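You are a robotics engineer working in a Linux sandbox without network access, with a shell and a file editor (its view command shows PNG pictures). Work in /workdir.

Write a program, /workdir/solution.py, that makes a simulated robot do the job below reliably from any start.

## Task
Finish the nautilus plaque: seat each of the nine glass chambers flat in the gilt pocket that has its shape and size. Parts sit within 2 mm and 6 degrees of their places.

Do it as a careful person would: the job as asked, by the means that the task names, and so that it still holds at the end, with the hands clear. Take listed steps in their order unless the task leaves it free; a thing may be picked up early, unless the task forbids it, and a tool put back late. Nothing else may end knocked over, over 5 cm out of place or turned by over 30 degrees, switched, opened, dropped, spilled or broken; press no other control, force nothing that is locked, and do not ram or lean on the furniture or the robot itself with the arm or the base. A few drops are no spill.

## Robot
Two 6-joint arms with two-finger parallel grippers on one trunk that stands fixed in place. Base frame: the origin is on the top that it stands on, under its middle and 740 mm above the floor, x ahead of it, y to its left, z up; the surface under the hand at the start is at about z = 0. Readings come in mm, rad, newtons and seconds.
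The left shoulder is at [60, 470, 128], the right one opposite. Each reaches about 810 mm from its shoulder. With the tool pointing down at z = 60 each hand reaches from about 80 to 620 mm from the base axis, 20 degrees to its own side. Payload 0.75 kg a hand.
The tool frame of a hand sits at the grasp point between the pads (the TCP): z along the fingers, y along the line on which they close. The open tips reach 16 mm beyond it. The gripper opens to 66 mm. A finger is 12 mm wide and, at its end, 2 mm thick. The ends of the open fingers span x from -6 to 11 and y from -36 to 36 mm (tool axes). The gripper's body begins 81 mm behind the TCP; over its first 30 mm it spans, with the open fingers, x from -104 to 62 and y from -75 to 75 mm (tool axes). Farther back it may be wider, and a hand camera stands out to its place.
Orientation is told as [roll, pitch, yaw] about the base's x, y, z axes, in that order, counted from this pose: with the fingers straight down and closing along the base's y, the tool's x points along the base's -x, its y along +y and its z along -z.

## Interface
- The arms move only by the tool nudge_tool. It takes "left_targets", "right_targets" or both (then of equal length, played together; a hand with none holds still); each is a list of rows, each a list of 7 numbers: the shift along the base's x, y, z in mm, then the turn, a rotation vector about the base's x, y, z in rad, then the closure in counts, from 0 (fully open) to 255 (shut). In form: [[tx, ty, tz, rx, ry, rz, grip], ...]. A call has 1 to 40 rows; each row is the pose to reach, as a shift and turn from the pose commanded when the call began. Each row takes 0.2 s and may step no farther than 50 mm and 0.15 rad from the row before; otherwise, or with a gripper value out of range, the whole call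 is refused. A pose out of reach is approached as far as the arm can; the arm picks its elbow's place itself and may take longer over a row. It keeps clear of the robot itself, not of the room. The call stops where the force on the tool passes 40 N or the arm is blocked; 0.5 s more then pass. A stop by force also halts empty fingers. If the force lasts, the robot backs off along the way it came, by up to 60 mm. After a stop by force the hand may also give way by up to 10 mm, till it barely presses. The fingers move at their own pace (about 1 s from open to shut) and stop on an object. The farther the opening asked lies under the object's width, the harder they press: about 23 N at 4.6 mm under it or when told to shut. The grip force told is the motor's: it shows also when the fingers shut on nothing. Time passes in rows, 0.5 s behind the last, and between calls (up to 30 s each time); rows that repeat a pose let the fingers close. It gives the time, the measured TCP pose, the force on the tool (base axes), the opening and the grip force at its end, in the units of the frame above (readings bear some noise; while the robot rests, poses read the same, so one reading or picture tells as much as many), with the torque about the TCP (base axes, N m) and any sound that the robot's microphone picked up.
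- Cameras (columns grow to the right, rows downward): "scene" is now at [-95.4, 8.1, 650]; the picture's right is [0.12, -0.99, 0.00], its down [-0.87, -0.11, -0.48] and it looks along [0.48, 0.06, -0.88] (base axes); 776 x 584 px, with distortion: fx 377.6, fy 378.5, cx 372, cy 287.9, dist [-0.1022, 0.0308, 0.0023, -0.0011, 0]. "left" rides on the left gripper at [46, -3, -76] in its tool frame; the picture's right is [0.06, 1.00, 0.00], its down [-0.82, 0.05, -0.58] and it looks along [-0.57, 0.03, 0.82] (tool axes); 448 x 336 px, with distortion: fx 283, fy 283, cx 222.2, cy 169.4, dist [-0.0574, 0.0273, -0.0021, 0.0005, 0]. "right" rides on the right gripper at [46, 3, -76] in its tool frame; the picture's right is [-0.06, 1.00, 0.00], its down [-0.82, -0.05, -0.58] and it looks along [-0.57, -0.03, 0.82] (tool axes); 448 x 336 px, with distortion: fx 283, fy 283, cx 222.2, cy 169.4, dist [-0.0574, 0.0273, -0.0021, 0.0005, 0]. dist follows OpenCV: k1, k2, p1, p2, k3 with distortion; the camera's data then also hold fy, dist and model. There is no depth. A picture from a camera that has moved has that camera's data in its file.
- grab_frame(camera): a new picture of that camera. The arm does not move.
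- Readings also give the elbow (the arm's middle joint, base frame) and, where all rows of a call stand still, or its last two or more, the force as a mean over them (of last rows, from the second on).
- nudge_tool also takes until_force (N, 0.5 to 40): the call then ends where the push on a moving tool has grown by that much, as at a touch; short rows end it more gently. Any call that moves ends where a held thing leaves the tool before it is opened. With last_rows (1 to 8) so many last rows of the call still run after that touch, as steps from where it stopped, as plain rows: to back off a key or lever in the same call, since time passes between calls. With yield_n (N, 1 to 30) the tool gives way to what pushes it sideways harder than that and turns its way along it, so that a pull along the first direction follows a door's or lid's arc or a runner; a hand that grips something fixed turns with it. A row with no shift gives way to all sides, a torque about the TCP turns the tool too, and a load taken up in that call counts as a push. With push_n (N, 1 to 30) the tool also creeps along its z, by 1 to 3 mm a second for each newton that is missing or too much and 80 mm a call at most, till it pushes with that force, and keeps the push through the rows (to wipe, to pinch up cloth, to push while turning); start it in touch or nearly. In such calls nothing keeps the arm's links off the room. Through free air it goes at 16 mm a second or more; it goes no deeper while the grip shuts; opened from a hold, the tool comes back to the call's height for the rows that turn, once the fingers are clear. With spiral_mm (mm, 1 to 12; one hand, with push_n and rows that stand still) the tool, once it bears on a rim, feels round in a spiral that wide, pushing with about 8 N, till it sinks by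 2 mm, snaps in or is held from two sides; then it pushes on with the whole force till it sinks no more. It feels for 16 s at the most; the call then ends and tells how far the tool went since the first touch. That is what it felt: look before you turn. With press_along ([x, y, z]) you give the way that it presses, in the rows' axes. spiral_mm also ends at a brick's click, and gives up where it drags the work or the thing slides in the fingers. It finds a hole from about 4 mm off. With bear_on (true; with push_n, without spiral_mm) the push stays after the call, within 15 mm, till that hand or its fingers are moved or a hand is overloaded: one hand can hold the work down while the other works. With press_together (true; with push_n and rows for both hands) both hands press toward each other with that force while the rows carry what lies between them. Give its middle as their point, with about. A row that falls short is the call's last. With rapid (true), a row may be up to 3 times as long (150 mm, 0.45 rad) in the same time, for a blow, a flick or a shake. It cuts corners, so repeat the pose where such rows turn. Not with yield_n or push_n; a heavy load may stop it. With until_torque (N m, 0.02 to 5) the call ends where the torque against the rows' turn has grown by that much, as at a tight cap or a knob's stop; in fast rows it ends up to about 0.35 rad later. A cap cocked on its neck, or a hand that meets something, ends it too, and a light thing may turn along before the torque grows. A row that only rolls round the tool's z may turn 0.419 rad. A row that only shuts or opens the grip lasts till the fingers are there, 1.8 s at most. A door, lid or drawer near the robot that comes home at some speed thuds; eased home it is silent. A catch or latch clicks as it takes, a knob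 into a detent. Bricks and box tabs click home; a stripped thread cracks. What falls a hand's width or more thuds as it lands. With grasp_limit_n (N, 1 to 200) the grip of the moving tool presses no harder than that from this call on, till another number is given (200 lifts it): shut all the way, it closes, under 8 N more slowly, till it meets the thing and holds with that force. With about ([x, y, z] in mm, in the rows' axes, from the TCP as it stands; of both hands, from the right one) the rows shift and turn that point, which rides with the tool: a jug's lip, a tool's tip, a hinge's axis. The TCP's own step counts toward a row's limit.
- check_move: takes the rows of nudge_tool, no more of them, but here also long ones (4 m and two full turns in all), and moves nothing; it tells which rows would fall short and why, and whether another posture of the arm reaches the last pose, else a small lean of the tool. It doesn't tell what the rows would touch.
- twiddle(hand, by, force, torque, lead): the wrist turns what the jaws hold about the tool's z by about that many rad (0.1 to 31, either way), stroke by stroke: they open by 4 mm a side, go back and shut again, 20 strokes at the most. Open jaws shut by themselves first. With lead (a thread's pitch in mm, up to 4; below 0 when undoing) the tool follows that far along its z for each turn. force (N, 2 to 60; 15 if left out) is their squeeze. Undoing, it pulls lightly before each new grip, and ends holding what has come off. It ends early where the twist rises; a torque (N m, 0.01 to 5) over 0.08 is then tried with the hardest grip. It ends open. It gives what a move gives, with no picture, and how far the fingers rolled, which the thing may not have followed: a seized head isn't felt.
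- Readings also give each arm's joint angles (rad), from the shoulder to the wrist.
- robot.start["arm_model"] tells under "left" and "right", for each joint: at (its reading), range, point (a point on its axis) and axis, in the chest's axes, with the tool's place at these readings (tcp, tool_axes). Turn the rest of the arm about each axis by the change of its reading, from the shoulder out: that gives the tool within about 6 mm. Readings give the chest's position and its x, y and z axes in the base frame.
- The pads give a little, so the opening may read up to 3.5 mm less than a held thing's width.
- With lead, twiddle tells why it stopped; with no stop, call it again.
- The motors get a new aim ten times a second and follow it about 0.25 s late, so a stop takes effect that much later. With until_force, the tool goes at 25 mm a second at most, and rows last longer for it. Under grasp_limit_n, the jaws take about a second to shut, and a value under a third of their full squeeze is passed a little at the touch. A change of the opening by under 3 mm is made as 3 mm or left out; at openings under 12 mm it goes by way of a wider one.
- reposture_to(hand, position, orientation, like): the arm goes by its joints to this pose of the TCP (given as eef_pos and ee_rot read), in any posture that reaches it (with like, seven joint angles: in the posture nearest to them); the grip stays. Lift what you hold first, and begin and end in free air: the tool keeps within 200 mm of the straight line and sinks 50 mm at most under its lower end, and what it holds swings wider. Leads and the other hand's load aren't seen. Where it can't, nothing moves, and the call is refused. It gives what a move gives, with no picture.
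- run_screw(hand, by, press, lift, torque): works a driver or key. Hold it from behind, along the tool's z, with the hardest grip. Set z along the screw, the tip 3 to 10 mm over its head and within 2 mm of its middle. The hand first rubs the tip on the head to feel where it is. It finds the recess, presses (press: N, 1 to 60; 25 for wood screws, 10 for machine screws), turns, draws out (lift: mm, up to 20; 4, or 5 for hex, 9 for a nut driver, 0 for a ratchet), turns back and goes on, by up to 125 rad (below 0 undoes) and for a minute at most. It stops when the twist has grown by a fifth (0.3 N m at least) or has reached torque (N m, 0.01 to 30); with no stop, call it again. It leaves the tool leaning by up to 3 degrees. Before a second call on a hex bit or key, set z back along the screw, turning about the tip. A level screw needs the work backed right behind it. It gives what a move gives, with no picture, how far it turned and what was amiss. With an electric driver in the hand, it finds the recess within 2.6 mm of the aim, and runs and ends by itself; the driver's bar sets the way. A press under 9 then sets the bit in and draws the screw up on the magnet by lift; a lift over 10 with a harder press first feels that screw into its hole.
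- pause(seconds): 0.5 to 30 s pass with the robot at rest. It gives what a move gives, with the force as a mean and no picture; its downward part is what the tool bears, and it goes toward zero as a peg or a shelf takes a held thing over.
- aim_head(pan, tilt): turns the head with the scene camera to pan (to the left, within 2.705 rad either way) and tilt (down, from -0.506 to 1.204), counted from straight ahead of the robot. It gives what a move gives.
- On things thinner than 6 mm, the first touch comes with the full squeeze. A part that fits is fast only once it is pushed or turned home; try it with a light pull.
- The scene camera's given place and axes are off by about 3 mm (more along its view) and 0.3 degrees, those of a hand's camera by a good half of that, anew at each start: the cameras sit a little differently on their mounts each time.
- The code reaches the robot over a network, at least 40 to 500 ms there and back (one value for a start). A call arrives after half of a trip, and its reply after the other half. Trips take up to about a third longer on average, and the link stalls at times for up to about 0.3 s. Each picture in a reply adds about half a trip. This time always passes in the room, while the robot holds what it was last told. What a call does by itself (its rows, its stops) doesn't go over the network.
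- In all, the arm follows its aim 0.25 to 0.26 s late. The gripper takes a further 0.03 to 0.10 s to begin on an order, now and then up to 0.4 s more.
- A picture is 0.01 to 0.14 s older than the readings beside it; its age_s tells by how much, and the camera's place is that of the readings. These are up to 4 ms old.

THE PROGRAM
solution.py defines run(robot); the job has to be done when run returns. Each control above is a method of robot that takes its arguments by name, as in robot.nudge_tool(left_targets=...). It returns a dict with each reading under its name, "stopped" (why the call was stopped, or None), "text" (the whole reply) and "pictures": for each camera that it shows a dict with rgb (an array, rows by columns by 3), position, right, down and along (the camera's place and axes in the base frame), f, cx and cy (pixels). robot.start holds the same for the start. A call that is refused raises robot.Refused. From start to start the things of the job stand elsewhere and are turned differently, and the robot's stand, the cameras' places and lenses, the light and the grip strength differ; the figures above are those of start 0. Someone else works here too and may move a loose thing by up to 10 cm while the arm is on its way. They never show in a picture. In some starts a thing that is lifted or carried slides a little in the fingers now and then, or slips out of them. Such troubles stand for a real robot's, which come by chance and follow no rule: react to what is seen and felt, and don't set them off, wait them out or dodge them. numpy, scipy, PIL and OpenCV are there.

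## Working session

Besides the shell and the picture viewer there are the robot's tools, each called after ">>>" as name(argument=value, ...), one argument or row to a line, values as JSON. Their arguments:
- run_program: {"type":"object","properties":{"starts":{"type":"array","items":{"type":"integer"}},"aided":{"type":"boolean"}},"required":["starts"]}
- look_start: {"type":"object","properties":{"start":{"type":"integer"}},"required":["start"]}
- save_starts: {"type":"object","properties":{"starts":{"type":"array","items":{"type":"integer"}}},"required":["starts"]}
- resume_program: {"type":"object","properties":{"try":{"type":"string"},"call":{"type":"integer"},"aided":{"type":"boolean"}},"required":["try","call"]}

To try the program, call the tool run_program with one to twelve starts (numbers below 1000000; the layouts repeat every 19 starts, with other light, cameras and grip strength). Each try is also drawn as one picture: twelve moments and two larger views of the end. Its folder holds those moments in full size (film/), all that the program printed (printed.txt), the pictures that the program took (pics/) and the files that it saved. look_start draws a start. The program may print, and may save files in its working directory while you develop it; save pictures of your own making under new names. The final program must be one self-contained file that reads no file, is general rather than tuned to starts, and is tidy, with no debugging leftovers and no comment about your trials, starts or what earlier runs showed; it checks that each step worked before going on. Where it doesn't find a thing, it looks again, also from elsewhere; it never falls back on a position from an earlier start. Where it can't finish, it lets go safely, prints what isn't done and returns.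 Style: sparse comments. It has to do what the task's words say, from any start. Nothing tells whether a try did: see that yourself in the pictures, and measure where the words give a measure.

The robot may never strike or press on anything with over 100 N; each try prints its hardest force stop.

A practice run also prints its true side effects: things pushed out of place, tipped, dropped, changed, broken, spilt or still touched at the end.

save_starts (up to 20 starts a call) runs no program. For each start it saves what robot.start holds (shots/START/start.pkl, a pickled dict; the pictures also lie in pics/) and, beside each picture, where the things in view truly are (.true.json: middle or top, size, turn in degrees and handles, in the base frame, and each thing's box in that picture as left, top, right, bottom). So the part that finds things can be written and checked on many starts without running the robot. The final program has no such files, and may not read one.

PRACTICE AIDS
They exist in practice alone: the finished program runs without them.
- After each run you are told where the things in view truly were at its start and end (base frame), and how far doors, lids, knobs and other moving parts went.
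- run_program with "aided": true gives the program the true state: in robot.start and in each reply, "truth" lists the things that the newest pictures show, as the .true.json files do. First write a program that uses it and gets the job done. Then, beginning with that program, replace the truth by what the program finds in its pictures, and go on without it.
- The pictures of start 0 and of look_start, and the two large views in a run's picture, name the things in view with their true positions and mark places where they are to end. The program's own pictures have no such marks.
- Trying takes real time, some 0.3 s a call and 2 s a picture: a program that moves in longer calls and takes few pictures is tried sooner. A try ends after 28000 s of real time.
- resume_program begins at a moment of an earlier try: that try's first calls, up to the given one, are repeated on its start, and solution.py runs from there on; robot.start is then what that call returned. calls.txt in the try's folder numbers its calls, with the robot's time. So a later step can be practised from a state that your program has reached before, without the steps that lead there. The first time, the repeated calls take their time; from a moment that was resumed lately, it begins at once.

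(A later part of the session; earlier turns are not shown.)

>>> run_program(
  starts=[20,21,25,32],
  aided=true,
)

```text
start 20: the program ran to its end; ended at 1049 s after 502 calls; force stops 0; side effects: none; picture: runs/017_start20/film.png
truly, at the start (base frame, mm): teal glass chamber middle [229.0, 117.0, 6.0], turned -166.0 degrees; teal glass chamber middle [199.0, -161.0, 16.0], turned 115.0 degrees; teal glass chamber middle [213.0, 321.0, 16.0], turned 17.0 degrees; blue glass chamber middle [295.0, -223.0, 16.0], turned 176.0 degrees; blue glass chamber middle [346.0, 140.0, 14.0], turned -11.0 degrees; green glass chamber middle [325.0, -330.0, 16.0], turned -56.0 degrees; green glass chamber middle [266.0, 198.0, 16.0], turned 161.0 degrees; white glass chamber middle [197.0, -340.0, 16.0], turned -60.0 degrees; brown glass chamber middle [320.0, 289.0, 16.0], turned -101.0 degrees; right glass chamber board middle [248.0, -255.0, 4.0], turned -90.0 degrees; left glass chamber board middle [252.0, 249.0, 4.0], turned -92.0 degrees
truly, at the end (base frame, mm): teal glass chamber middle [267.0, -42.0, 28.0], turned -90.0 degrees; teal glass chamber middle [292.0, -37.0, 28.0], turned -90.0 degrees; teal glass chamber middle [305.0, -14.0, 28.0], turned -91.0 degrees; blue glass chamber middle [306.0, 20.0, 28.0], turned -90.0 degrees; blue glass chamber middle [291.0, 42.0, 28.0], turned -90.0 degrees; green glass chamber middle [249.0, 51.0, 28.0], turned -90.0 degrees; green glass chamber middle [215.0, 42.0, 28.0], turned -90.0 degrees; white glass chamber middle [199.0, 3.0, 28.0], turned -90.0 degrees; brown glass chamber middle [199.0, -45.0, 28.0], turned -90.0 degrees; right glass chamber board middle [248.0, -255.0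, 4.0], turned -90.0 degrees; left glass chamber board middle [252.0, 249.0, 4.0], turned -92.0 degrees
chamber 1: the fingers did not get round it
chamber 9: it slipped out of the fingers
all nine chambers are seated
calls 502 pics 124 sim 1049 real 693

start 21: the program ran to its end; ended at 902 s after 467 calls; force stops 0; side effects: none; picture: runs/017_start21/film.png
truly, at the start (base frame, mm): teal glass chamber middle [254.0, 162.0, 16.0], turned -127.0 degrees; teal glass chamber middle [322.0, -301.0, 16.0], turned 174.0 degrees; teal glass chamber middle [206.0, 257.0, 16.0], turned 39.0 degrees; blue glass chamber middle [219.0, -161.0, 16.0], turned -81.0 degrees; blue glass chamber middle [156.0, 323.0, 16.0], turned 134.0 degrees; green glass chamber middle [170.0, -351.0, 15.0], turned -19.0 degrees; green glass chamber middle [327.0, 190.0, 16.0], turned -98.0 degrees; white glass chamber middle [165.0, -271.0, 15.0], turned -152.0 degrees; brown glass chamber middle [329.0, 275.0, 16.0], turned 20.0 degrees; nautilus plaque middle [248.0, -5.0, 13.0], turned -90.0 degrees; left glass chamber board middle [248.0, 245.0, 4.0], turned -90.0 degrees; right glass chamber board middle [258.0, -247.0, 4.0], turned -87.0 degrees
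truly, at the end (base frame, mm): teal glass chamber middle [267.0, -42.0, 28.0], turned -90.0 degrees; teal glass chamber middle [292.0, -38.0, 28.0], turned -88.0 degrees; teal glass chamber middle [306.0, -15.0, 28.0], turned -91.0 degrees; blue glass chamber middle [306.0, 19.0, 28.0], turned -90.0 degrees; blue glass chamber middle [291.0, 42.0, 28.0], turned -90.0 degrees; green glass chamber middle [249.0, 51.0, 28.0], turned -90.0 degrees; green glass chamber middle [216.0, 41.0, 28.0], turned -90.0 degrees; white glass chamber middle [198.0, 3.0, 28.0], turned -90.0 degrees; brown glass chamber middle [199.0, -45.0, 28.0], turned -90.0 degrees; left glass chamber board middle [248.0, 245.0, 4.0], turned -90.0 degrees; right glass chamber board middle [258.0, -246.0, 4.0], turned -87.0 degrees
all nine chambers are seated
calls 467 pics 114 sim 902 real 621

start 25: the program ran to its end; ended at 1248 s after 794 calls; force stops 0; side effects: none; picture: runs/017_start25/film.png
truly, at the start (base frame, mm): teal glass chamber middle [267.0, 227.0, 16.0], turned -9.0 degrees; teal glass chamber middle [315.0, -260.0, 16.0], turned 146.0 degrees; teal glass chamber middle [171.0, 89.0, 16.0], turned 28.0 degrees; blue glass chamber middle [337.0, -195.0, 16.0], turned -168.0 degrees; blue glass chamber middle [163.0, 193.0, 16.0], turned 57.0 degrees; green glass chamber middle [322.0, -365.0, 16.0], turned -93.0 degrees; green glass chamber middle [292.0, 102.0, 16.0], turned -93.0 degrees; white glass chamber middle [152.0, -335.0, 15.0], turned -175.0 degrees; brown glass chamber middle [319.0, 316.0, 14.0], turned 30.0 degrees; right glass chamber board middle [248.0, -305.0, 4.0], turned -90.0 degrees; left glass chamber board middle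 [248.0, 195.0, 4.0], turned -90.0 degrees
truly, at the end (base frame, mm): teal glass chamber middle [267.0, -92.0, 28.0], turned -90.0 degrees; teal glass chamber middle [292.0, -87.0, 28.0], turned -90.0 degrees; teal glass chamber middle [305.0, -64.0, 28.0], turned -90.0 degrees; blue glass chamber middle [307.0, -29.0, 28.0], turned -90.0 degrees; blue glass chamber middle [291.0, -8.0, 28.0], turned -90.0 degrees; green glass chamber middle [249.0, 1.0, 28.0], turned -90.0 degrees; green glass chamber middle [215.0, -9.0, 28.0], turned -90.0 degrees; white glass chamber middle [199.0, -47.0, 28.0], turned -90.0 degrees; brown glass chamber middle [199.0, -95.0, 28.0], turned -90.0 degrees; right glass chamber board middle [248.0, -305.0, 4.0], turned -90.0 degrees; left glass chamber board middle [248.0, 195.0, 4.0], turned -90.0 degrees
chamber 8: it slipped out of the fingers
chamber 8: it slipped out of the fingers
chamber 8: it slipped out of the fingers
chamber 8: it slipped out of the fingers
chamber 8: it slipped out of the fingers
chamber 8: it slipped out of the fingers
chamber 8: it slipped out of the fingers
chamber 8: it slipped out of the fingers
all nine chambers are seated
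calls 794 pics 146 sim 1248 real 828

start 32: the program ran to its end; ended at 927 s after 501 calls; force stops 0; side effects: none; picture: runs/017_start32/film.png
truly, at the start (base frame, mm): teal glass chamber middle [234.0, 254.0, 16.0], turned -165.0 degrees; teal glass chamber middle [330.0, -201.0, 16.0], turned 141.0 degrees; teal glass chamber middle [145.0, 236.0, 11.0], turned -99.0 degrees; blue glass chamber middle [237.0, -152.0, 16.0], turned -65.0 degrees; blue glass chamber middle [203.0, 333.0, 16.0], turned -105.0 degrees; green glass chamber middle [179.0, -210.0, 16.0], turned 179.0 degrees; green glass chamber middle [249.0, 174.0, 16.0], turned 120.0 degrees; white glass chamber middle [256.0, -361.0, 16.0], turned -163.0 degrees; brown glass chamber middle [317.0, 314.0, 16.0], turned -13.0 degrees; nautilus plaque middle [248.0, -5.0, 13.0], turned -90.0 degrees; left glass chamber board middle [253.0, 239.0, 4.0], turned -91.0 degrees; right glass chamber board middle [248.0, -255.0, 4.0], turned -90.0 degrees
truly, at the end (base frame, mm): teal glass chamber middle [267.0, -42.0, 28.0], turned -90.0 degrees; teal glass chamber middle [292.0, -38.0, 28.0], turned -90.0 degrees; teal glass chamber middle [305.0, -14.0, 28.0], turned -90.0 degrees; blue glass chamber middle [307.0, 20.0, 28.0], turned -90.0 degrees; blue glass chamber middle [291.0, 43.0, 28.0], turned -90.0 degrees; green glass chamber middle [248.0, 51.0, 28.0], turned -90.0 degrees; green glass chamber middle [216.0, 41.0, 28.0], turned -90.0 degrees; white glass chamber middle [199.0, 3.0, 28.0], turned -90.0 degrees; brown glass chamber middle [199.0, -45.0, 28.0], turned -90.0 degrees; right glass chamber board middle [248.0, -255.0, 4.0], turned -90.0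 degrees; left glass chamber board middle [253.0, 239.0, 4.0], turned -91.0 degrees
chamber 5: it slipped out of the fingers
chamber 8: it slipped out of the fingers
all nine chambers are seated
calls 501 pics 127 sim 927 real 624
```

```bash
cd /workdir/runs; awk '/done with 6/{f=1} /done with 7/{f=0} f' 017_start25/trace.txt | grep -v "survey\|plaque pic\|line True\|settled\|  check\|line TROUBLE" | cut -c1-190 | head -50; grep -c "  check" 017_start25/trace.txt
```

```text
[319 571s] =========== done with 6 True
[333 602s]  identify pics [80, 81] [7, 8] [0.84] (7, array([ 157.72, -335.94,   16.5 ]), 15.2, 'low', -0.4)
[353 602s]  grip right 7 [ 0.33 -0.94  0.  ] [ 0.  0. -1.] 38.6 12
[358 615s]   recheck pic 82 [0.97] [-0.33 -0.7   0.6   0.16 -0.25  0.04] tip [-5.38 -1.73 30.99] T [152, -335, 15] -175.0 16
[362 620s]   recheck pic 83 [0.89] [-0.09 -0.04  0.09  0.2  -0.05 -0.02] tip [-5.07 -2.24 -0.12] T [152, -335, 15] -175.0 16
[363 622s]   shut 38.4
[364 624s] pick TROUBLE it slipped out of the fingers
[382 653s]  identify pics [84, 85] [7, 8] [0.77] (7, array([ 141.3 , -347.4 ,   12.28]), 12.3, 'low', -0.5)
[405 653s]  grip right 7 [ 0.33 -0.94  0.  ] [ 0.  0. -1.] 38.6 12
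[411 669s]   recheck pic 86 [0.96] [-0.46 -0.49  0.41  0.69 -0.96  0.39] tip [-5.81 -0.7  31.07] T [136, -344, 11] 168.0 13
[415 674s]   recheck pic 87 [0.87] [0.05 0.14 0.11 0.44 0.01 0.3 ] tip [-5.15 -2.04 -0.23] T [136, -344, 11] 168.0 13
[416 675s]   shut 38.0
[417 677s] pick TROUBLE it slipped out of the fingers
[435 707s]  identify pics [88, 89] [7, 8] [0.82, 0.82] (7, array([ 137.84, -347.98,    7.9 ]), 0.0, 'low', -0.1)
[447 707s]  grip right 7 [-0.32  0.92 -0.21] [ 0.07 -0.2  -0.98] 38.6 12
[453 727s]   recheck pic 90 [0.82] [ 0.14  0.4  -0.03 -0.2   0.07  0.05] tip [-8.01  3.47 31.8 ] T [132, -346, 8] -176.0 0
[457 732s]   recheck pic 91 [0.71] [-0.12  0.02 -0.02 -0.05  0.05 -0.13] tip [-6.03 -2.81  1.21] T [132, -346, 8] -176.0 0
[458 734s]   shut 38.4
[459 736s] pick TROUBLE it slipped out of the fingers
[477 762s]  identify pics [92, 93] [7, 8] [0.78, 0.77] (7, array([ 133.55, -347.14,    7.53]), 0.0, 'low', -0.5)
[490 762s]  grip right 7 [ 0.32 -0.92  0.21] [ 0.07 -0.2  -0.98] 38.6 12
[495 774s]   recheck pic 94 [0.94] [-0.   -0.13  0.55  0.   -0.02  0.17] tip [-7.83  4.13 32.16] T [128, -345, 8] -177.0 0
[499 780s]   recheck pic 95 [0.84] [-0.06 -0.1   0.1  -0.12  0.02 -0.03] tip [-5.6  -1.68  1.28] T [128, -345, 8] -177.0 0
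[500 781s]   shut 39.5
[501 783s] pick TROUBLE it slipped out of the fingers
[519 814s]  identify pics [96, 97] [7, 8] [0.78, 0.78] (7, array([ 136.28, -346.93,    7.81]), 0.0, 'low', -0.2)
[530 814s]  grip right 7 [-0.32  0.92 -0.21] [ 0.07 -0.2  -0.98] 38.6 12
[536 834s]   recheck pic 98 [0.73] [ 0.15  0.32  0.36 -0.15  0.06  0.09] tip [-8.02  3.49 32.73] T [131, -345, 8] 179.0 0
[540 839s]   recheck pic 99 [0.69] [ 0.02 -0.07 -0.2  -0.06  0.03 -0.16] tip [-5.4  -3.17  1.7 ] T [131, -345, 8] 179.0 0
[541 841s]   shut 38.0
[542 843s] pick TROUBLE it slipped out of the fingers
[559 869s]  identify pics [100, 101] [7, 8] [0.82, 0.82] (7, array([ 137.35, -345.42,    8.15]), 0.0, 'low', 0.2)
[571 869s]  grip right 7 [-0.32  0.92 -0.21] [ 0.07 -0.2  -0.98] 38.6 12
[577 890s]   recheck pic 102 [0.77] [-0.03  0.57 -0.12 -0.13  0.04  0.06] tip [-8.13  4.93 33.24] T [132, -344, 8] -177.0 0
[581 895s]   recheck pic 103 [0.72] [-0.03 -0.45  0.06  0.01  0.04 -0.03] tip [-5.83 -1.08  1.22] T [132, -344, 8] -177.0 0
[582 896s]   shut 39.5
[583 898s] pick TROUBLE it slipped out of the fingers
[601 924s]  identify pics [104, 105] [7, 8] [0.84, 0.82] (7, array([ 136.67, -340.  ,    7.86]), 0.0, 'low', -0.1)
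[612 924s]  grip right 7 [-0.32  0.92 -0.21] [ 0.07 -0.2  -0.98] 38.6 12
[618 945s]   recheck pic 106 [0.87] [-0.13  0.1   0.12 -0.21  0.04  0.13] tip [-7.45  3.4  32.04] T [131, -339, 8] -170.0 0
[622 950s]   recheck pic 107 [0.82] [ 0.05  0.41  0.13 -0.08  0.06 -0.17] tip [-5.4  -2.68  1.65] T [131, -339, 8] -170.0 0
[623 952s]   shut 38.4
[624 953s] pick TROUBLE it slipped out of the fingers
[641 980s]  identify pics [108, 109] [7, 8] [0.76, 0.76] (7, array([ 139.47, -336.67,    8.02]), 0.0, 'low', 0.0)
[650 980s]  grip right 7 [ 0.33 -0.94  0.  ] [ 0.  0. -1.] 38.6 12
[655 991s]   recheck pic 110 [0.89] [ 0.12 -0.65  0.83  0.11 -0.01 -0.03] tip [-5.44 -2.25 32.42] T [134, -336, 8] -171.0 0
[659 996s]   recheck pic 111 [0.91] [-0.18  0.06 -0.21  0.14  0.01  0.13] tip [-5.15 -2.02  1.64] T [134, -336, 8] -171.0 0
[660 997s]   shut 37.6
[661 999s] pick TROUBLE it slipped out of the fingers
130
```

```bash
cd /workdir/runs; for s in 20 21 25 32; do echo "== $s"; grep "TROUBLE\|SET_DOWN\|INSERT False\|REFIND\|stopped\|examine failed\|TEXT" 017_start$s/trace.txt | grep -v "line TROUBLE" | cut -c1-110 | head -9; done; grep -h trimmed 017_start2[01]/trace.txt | cut -c1-170 | head -12
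```

```text
== 20
[57 137s] pick TROUBLE the fingers did not get round it
[76 170s] INSERT False
[87 203s] SET_DOWN 
[438 914s]   stopped nudge_tool stopped in row 7 (left hand): the held thing left the tool; the commanded pose
[438 914s] pick TROUBLE it slipped out of the fingers
== 21
== 25
[364 624s] pick TROUBLE it slipped out of the fingers
[417 677s] pick TROUBLE it slipped out of the fingers
[459 736s] pick TROUBLE it slipped out of the fingers
[501 783s] pick TROUBLE it slipped out of the fingers
[542 843s] pick TROUBLE it slipped out of the fingers
[583 898s] pick TROUBLE it slipped out of the fingers
[624 953s] pick TROUBLE it slipped out of the fingers
[661 999s] pick TROUBLE it slipped out of the fingers
[730 1127s]  examine failed 7 [ 139.41 -337.26    8.65]
== 32
[131 266s] INSERT False
[143 290s] SET_DOWN 
[247 472s]   stopped nudge_tool stopped in row 9 (left hand): the held thing left the tool; the commanded pose
[247 472s] insert TROUBLE it slipped out of the fingers
[253 481s]  examine failed 4 [203.97 330.14  46.61]
[395 734s]   stopped nudge_tool stopped in row 12 (right hand): the held thing left the tool; the commanded po
[395 734s] insert TROUBLE it slipped out of the fingers
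[400 741s]  examine failed 7 [ 267.98 -357.38   46.1 ]
[116 258s]    trimmed [ 0.08  0.89 -1.39  0.16 -0.2  -0.06] -> [-0.12  0.3  -2.99 -0.02 -0.26 -0.09] [ 1.  0.  5.  0. -8. -0.]
[154 342s]    trimmed [-0.72 -1.12 -0.06  0.76 -1.3  -0.28] -> [ 0.03 -0.11 -0.51  1.15 -1.26  0.1 ] [ -2.   1.   0.   4.  -7. -10.]
[202 443s]    trimmed [-1.35 -1.06  0.38  1.1  -0.38 -0.39] -> [ 0.24  0.06 -0.24  1.41 -0.85 -0.09] [  0.   0.   2. -10.  -1.   7.]
[242 527s]    trimmed [-0.56 -0.75 -0.82  0.31 -0.04  0.18] -> [-1.16  0.23 -1.34  0.44 -0.23  0.12] [ 3.  0.  2. -2. -5.  4.]
[282 607s]    trimmed [-0.95  0.53 -0.15  0.25  0.3   0.12] -> [-0.25  0.14 -0.56  0.28  0.08  0.01] [ 1.  2. -2. -4. -2.  0.]
[324 691s]    trimmed [-0.14 -1.15 -1.72 -0.24  0.09 -0.37] -> [ 0.2   1.05 -4.27  0.42 -0.04 -0.04] [  0.   1.   7.   2. -19.  -6.]
[365 774s]    trimmed [-0.72  0.85 -0.22  0.41  0.04 -0.03] -> [-0.21 -0.34 -2.13 -0.03 -0.18 -0.06] [  0.   1.   5.  -1. -15.   0.]
[408 855s]    trimmed [ 0.48 -0.71 -0.89 -0.32 -0.09 -0.02] -> [-0.01 -0.31 -1.57 -0.21  0.   -0.2 ] [ 0.  1.  1.  2. -3.  3.]
[470 968s]    trimmed [-1.15  0.09 -2.32  0.15  0.08  0.16] -> [-0.54 -0.2  -3.42  0.04 -0.06  0.15] [-0.  1.  2. -2. -5.  0.]
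[64 138s]    trimmed [ 0.47  0.65 -0.65  0.01 -0.26 -0.09] -> [ 0.06  0.37 -1.97 -0.18 -0.05  0.06] [-1. -0.  5.  5. -6.  1.]
[103 215s]    trimmed [-1.91 -1.45  0.4   0.53 -0.95 -0.1 ] -> [-0.23  0.29 -0.62  0.99 -1.46 -0.14] [  0.   2.   1.  -5. -14.   3.]
[107 220s]    trimmed [ 0.1   0.79 -0.8   1.1  -1.69  0.01] -> [-0.37 -0.72 -0.57  0.65 -1.58  0.05] [ 0. -0. -0. -2.  9.  0.]
```

```bash
cd /workdir/dev; wc -l p*.py; cat p5_arm.py
```

```text
  140 p1_geometry.py
  134 p2_view.py
   89 p3_plaque.py
  199 p4_chambers.py
  219 p5_arm.py
  548 p6_job.py
   83 p9_debug.py
 1412 total
# ---------------------------------------------------------------- the arms

JOINTS = [0, 1, 3, 4, 5, 6]
# A joint rests within PLAY of its command less SAG (rad, at 450 mm reach; second rows: per 100 mm more).
SAG = np.array([[0, -18, -7, 0, -1, 0], [0, -5, 0, 0, 0, 0]]) * 1e-3
PLAY = np.array([[2.9, 13, 7.1, 1.5, 3.1, 2.6], [0, 2.9, 0, 0, 0, 0]]) * 1e-3
LEAST_STEP = np.array([0.8, 2, 1.2, 1.2, 1.2, 2]) * 1e-3
USABLE = np.array([(-2.9, 2.9), (-1.5, 1.1), (0.5, 2.95), (-1.6, 1.6), (0.25, 2.08), (-2.9, 2.9)])
TURNING_ROOM = 205.0  # nearer to its shoulder the hand cannot turn freely
OPEN = 66.0


class Trouble(Exception):
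    pass


class Arm:
    """One arm. Poses are true ones: the joint offsets and the camera's mount are found by calibrate."""

    def __init__(self, robot, side):
        self.robot, self.side = robot, side
        start = robot.start
        model = start['arm_model'][side]
        chest = pose(np.array(start['chest axes']).T, start['chest position'])
        self.at = np.array(model['at'])[JOINTS]
        self.points = apply(chest, np.array(model['point'])[JOINTS])
        self.axes = unit(np.array(model['axis'])[JOINTS] @ chest[:3, :3].T)
        self.rest = chest @ pose(Rotation.from_matrix(np.array(model['tool_axes']).T).as_matrix(), model['tcp'])
        self.shoulder = self.points[1]
        self.offsets, self.shift = np.zeros(6), np.zeros(3)
        self.grip, self.held, self.load = 0, None, np.empty((0, 3))
        self.read(start)
        self.command, self.unsure = self.joints + 0.77 * self.give(self.joints)[0], False
        self.mount = inverse(self.tool) @ picture_pose(start['pictures'][side])

    def forward(self, joints):
        rotation, origin, axes, points = np.eye(3), np.zeros(3), [], []
        for axis, point, step in zip(self.axes, self.points, turn(self.axes * (joints - self.at)[:, None])):
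            axes.append(rotation @ axis)
            points.append(rotation @ point + origin)
            origin = origin + rotation @ (point - step @ point)
            rotation = rotation @ step
        T = pose(rotation, origin) @ self.rest
        return T, np.vstack([np.cross(axes, T[:3, 3] - points).T, np.transpose(axes)])

    def read(self, reply):
        """Takes a reply's readings. The position is read more finely than the joints, so it refines them."""
        joints = np.array(reply[self.side + '_joint angles'])[JOINTS]
        T, jacobian = self.forward(joints)
        self.joints = joints + np.linalg.pinv(jacobian[:3], 1e-2) @ (reply[self.side + '_eef_pos'] - T[:3, 3])
        self.width = reply[self.side + '_width']

    def tool_at(self, joints):
        return shifted(self.forward(joints + self.offsets)[0], self.shift)

    @property
    def tool(self):
        return self.tool_at(self.joints)

    def solve(self, target, joints):
        for _ in range(40):
            T, jacobian = self.forward(joints + self.offsets)
            step = np.linalg.lstsq(jacobian, difference(target, shifted(T, self.shift)), rcond=None)[0]
            joints = joints + step * min(1, 0.4 / (abs(step).max() + 1e-12))
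            if abs(step).max() < 1e-5:
                return joints
        return None

    def joints_for(self, target, slack=0.0):
        """Joint readings that put the tool at target in the usual posture, or None."""
        seed = np.array([self.at[0], 0, 1.7, 0, 1.4, 0])
        swing = bearing(target[:3, 3] - self.shoulder) - bearing(self.tool_at(seed)[:3, 3] - self.shoulder)
        seed[0] += np.radians((swing + 180) % 360 - 180) * self.axes[0, 2]
        roll = self.tool_at(seed)[:3, :3].T @ target[:3, :3]
        seed[5] = np.arctan2(roll[1, 0] - roll[0, 1], roll[0, 0] + roll[1, 1]) * (self.axes[5] @ self.rest[:3, 2])
        joints = self.solve(target, seed)
        if joints is None:
            return None
        joints[5] = (joints[5] + np.pi) % (2 * np.pi) - np.pi
        return joints if ((joints > USABLE[:, 0] - slack) & (joints < USABLE[:, 1] + slack)).all() else None

    def rows(self, commands):
        now, rows, before = self.forward(self.command)[0], [], np.zeros(3)
        for command in commands:
            change = difference(self.forward(command)[0], now)
            before = min((change[3:], change[3:] - 2 * np.pi * unit(change[3:])), key=lambda way: length(way - before))
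            rows.append([*map(float, change[:3]), *map(float, before), self.grip])
        return rows

    def off_base(self, T):
        way = (T[:3, 3] - self.shoulder) * [1, 1, 0]
        return shifted(T, unit(way) * max(0, TURNING_ROOM - length(way)))

    def reaches(self, *targets):
        """Whether the arm gets to each target in turn, clear of the robot itself."""
        start = self.joints_for(self.off_base(self.tool), 0.3)
        goals = [self.joints_for(target) for target in (self.off_base(targets[0]), *targets)]
        if any(goal is None for goal in goals):
            return False
        start = self.joints if start is None else start
        path = [*np.linspace(start, goals[0], int(abs(goals[0] - start).max() / 0.6) + 2), *goals[1:]]
        reply = self.robot.check_move(**{self.side + '_targets': self.rows(path)})
        return not any('fall short' in key for key in reply)

    def give(self, joints):
        far = [1, (length((self.forward(joints)[0][:3, 3] - self.shoulder)[:2]) - 450) / 100]
        return far @ SAG, far @ PLAY

    def send(self, commands, learn, **options):
        """Plays joint commands; tells whether they ran to their end. learn is the weight given to the miss."""
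        expected = self.joints
        for command in commands:
            sag, play = self.give(command)
            expected = np.clip(expected, command - sag - play, command - sag + play)
        reply = self.robot.nudge_tool(**{self.side + '_targets': self.rows(commands)}, **options)
        self.read(reply)
        miss = self.joints - expected
        if reply['stopped']:
            self.command = self.joints + self.give(self.joints)[0]
        else:
            self.command = commands[-1] + miss * (1 if self.unsure or learn and abs(miss).max() > 0.03 else learn)
        self.unsure = bool(reply['stopped'])
        if self.held is not None and self.width < np.ptp(self.load[:, 1]) - 7:
            self.held, self.load = None, np.empty((0, 3))
            raise Trouble('it slipped out of the fingers')
        return not reply['stopped']

    def follow(self, path, learn, **options):
        """Takes the joints along a path, leading each by its sag and its friction."""
        sag, play = self.give(self.joints)
        reached, side, commands = self.joints, np.clip((self.command - sag - self.joints) / play, -1, 1), [self.command]
        for joints in path:
            step = joints - reached
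            moving = (abs(step) > LEAST_STEP) | (step * side > 0) & (abs(side) == 1)
            reached, side = np.where(moving, joints, reached), np.where(moving, np.sign(step), np.clip(side, -0.5, 0.5))
            sag, play = self.give(joints)
            command = reached + sag + side * play
            jump = difference(self.forward(command)[0], self.forward(commands[-1])[0])
            commands += list(np.linspace(commands[-1], command, int(max(length(jump[:3]) / 44, length(jump[3:]) / 0.135)) + 2)[1:])
        commands.append(commands[-1])
        while len(commands) > 1:
            swept = np.cumsum(abs(np.diff(commands, axis=0))[:, [0, 3, 4, 5]].sum(1))
            count = min(40, int(np.searchsorted(swept, 2.8)))
            if not self.send(commands[1:count + 1], learn if count == len(swept) else 0, **options):
                return False
            commands = commands[count:]
        return True

    def line(self, target, pace=40.0, learn=0.25, **options):
        """Goes straight to target at up to pace mm a row; tells whether it was not stopped."""
        start, goal = self.joints, self.joints_for(target, 0.2)
        if goal is None:
            raise Trouble('a pose is out of reach')
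        origin, sweep = self.tool[:3, 3], abs(goal - start)
        count = int(1.6 * max(length(target[:3, 3] - origin) / pace, sweep[3:].sum() / 0.125, (sweep[3:].sum() + sweep[0]) / 0.135)) + 2
        path = []
        for u in (1 - np.cos(np.linspace(0, np.pi, count + 1)[1:])) / 2:
            between = start + (goal - start) * u
            joints = self.solve(pose(self.tool_at(between)[:3, :3], origin + (target[:3, 3] - origin) * u), between)
            path.append(between if joints is None else joints)
        return self.follow(path, learn, **options)

    def go(self, target, pace=40.0, learn=0.25):
        if not self.line(target, pace, learn):
            raise Trouble('the arm was stopped on its way')

    def rise(self, height, pace):
        """Goes up by height; where that is out of reach, it draws in towards the shoulder as well."""
        inwards = unit((self.shoulder - self.tool[:3, 3]) * [1, 1, 0])
        targets = [shifted(self.tool, UP * height + inwards * way) for way in (0, 5, 10, 20, 35, 60)]
        self.go(next((target for target in targets if self.joints_for(target, 0.05) is not None), targets[0]), pace)

    def settle(self, target, across=0.7, along=1.0, steps=3):
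        for _ in range(steps):
            error = difference(target, self.tool)
            if length(error[:2]) < across and abs(error[2]) < along and length(error[3:]) < 0.015:
                return
            self.go(target, 5, learn=0.7)

    def trim(self, target):
        """Corrects sideways with the wrist alone, whose joints stick far less than the heavy ones."""
        weights = np.array([1, 1, 0.1, 10, 10, 60])
        for _ in range(3):
            error = difference(target, self.tool)
            if length(error[:2]) < 0.35 and abs(error[5]) < 0.012:
                return
            jacobian = self.forward(self.joints + self.offsets)[1][:, 3:]
            change = np.r_[0, 0, 0, np.linalg.lstsq(jacobian * weights[:, None], error * weights, rcond=None)[0]]
            self.follow([self.joints + change / 2, self.joints + change], 0.7)

    def hold(self, k, held):
        self.held, self.load = held, apply(held, CHAMBERS[k].corners)

    def open_to(self, width):
        self.held, self.load = None, np.empty((0, 3))
        self.grip = int(round(255 * np.clip(1 - width / OPEN, 0, 1)))
        self.read(self.robot.nudge_tool(**{self.side + '_targets': [[0, 0, 0, 0, 0, 0, self.grip]] * 2}))

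    def look(self):
        tool = self.tool
        view = View(self.robot.grab_frame(camera=self.side)['pictures'][self.side], tool @ self.mount)
        view.clear[160:][ndimage.binary_opening(view.rgb[160:].max(2) < 45, iterations=4)] = 0
        fingers = [finger(self.width, side) for side in (1, -1)]
        return view.without([apply(tool, np.vstack([f, 1.4 * f[[0, 4]] - 0.4 * f[[1, 3]]])) for f in fingers], 2)

    def calibrate(self, sightings, plaque):
        """Fits the joint offsets to sightings (joints, plaque's pose in the camera's frame) of the plaque."""
        def misses(x):
            self.offsets, self.shift = x[:6], x[6:9]
            self.mount = mount @ pose(turn(x[9:12]), x[12:])
            seen = [difference(self.tool_at(joints) @ self.mount @ relative, plaque) for joints, relative in sightings]
            return np.r_[np.ravel(np.array(seen) / [0.35, 0.35, 0.35, 0.004, 0.004, 0.003]),
                         x / [0.025, 0.015, 0.015, 0.04, 0.04, 0.07, 8, 8, 1, 0.003, 0.003, 0.003, 0.3, 0.3, 0.3]]

        mount = self.mount
        fit = least_squares(misses, np.r_[self.offsets, self.shift, np.zeros(6)], x_scale='jac')
        return abs(misses(fit.x)[:-15]).max()
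```

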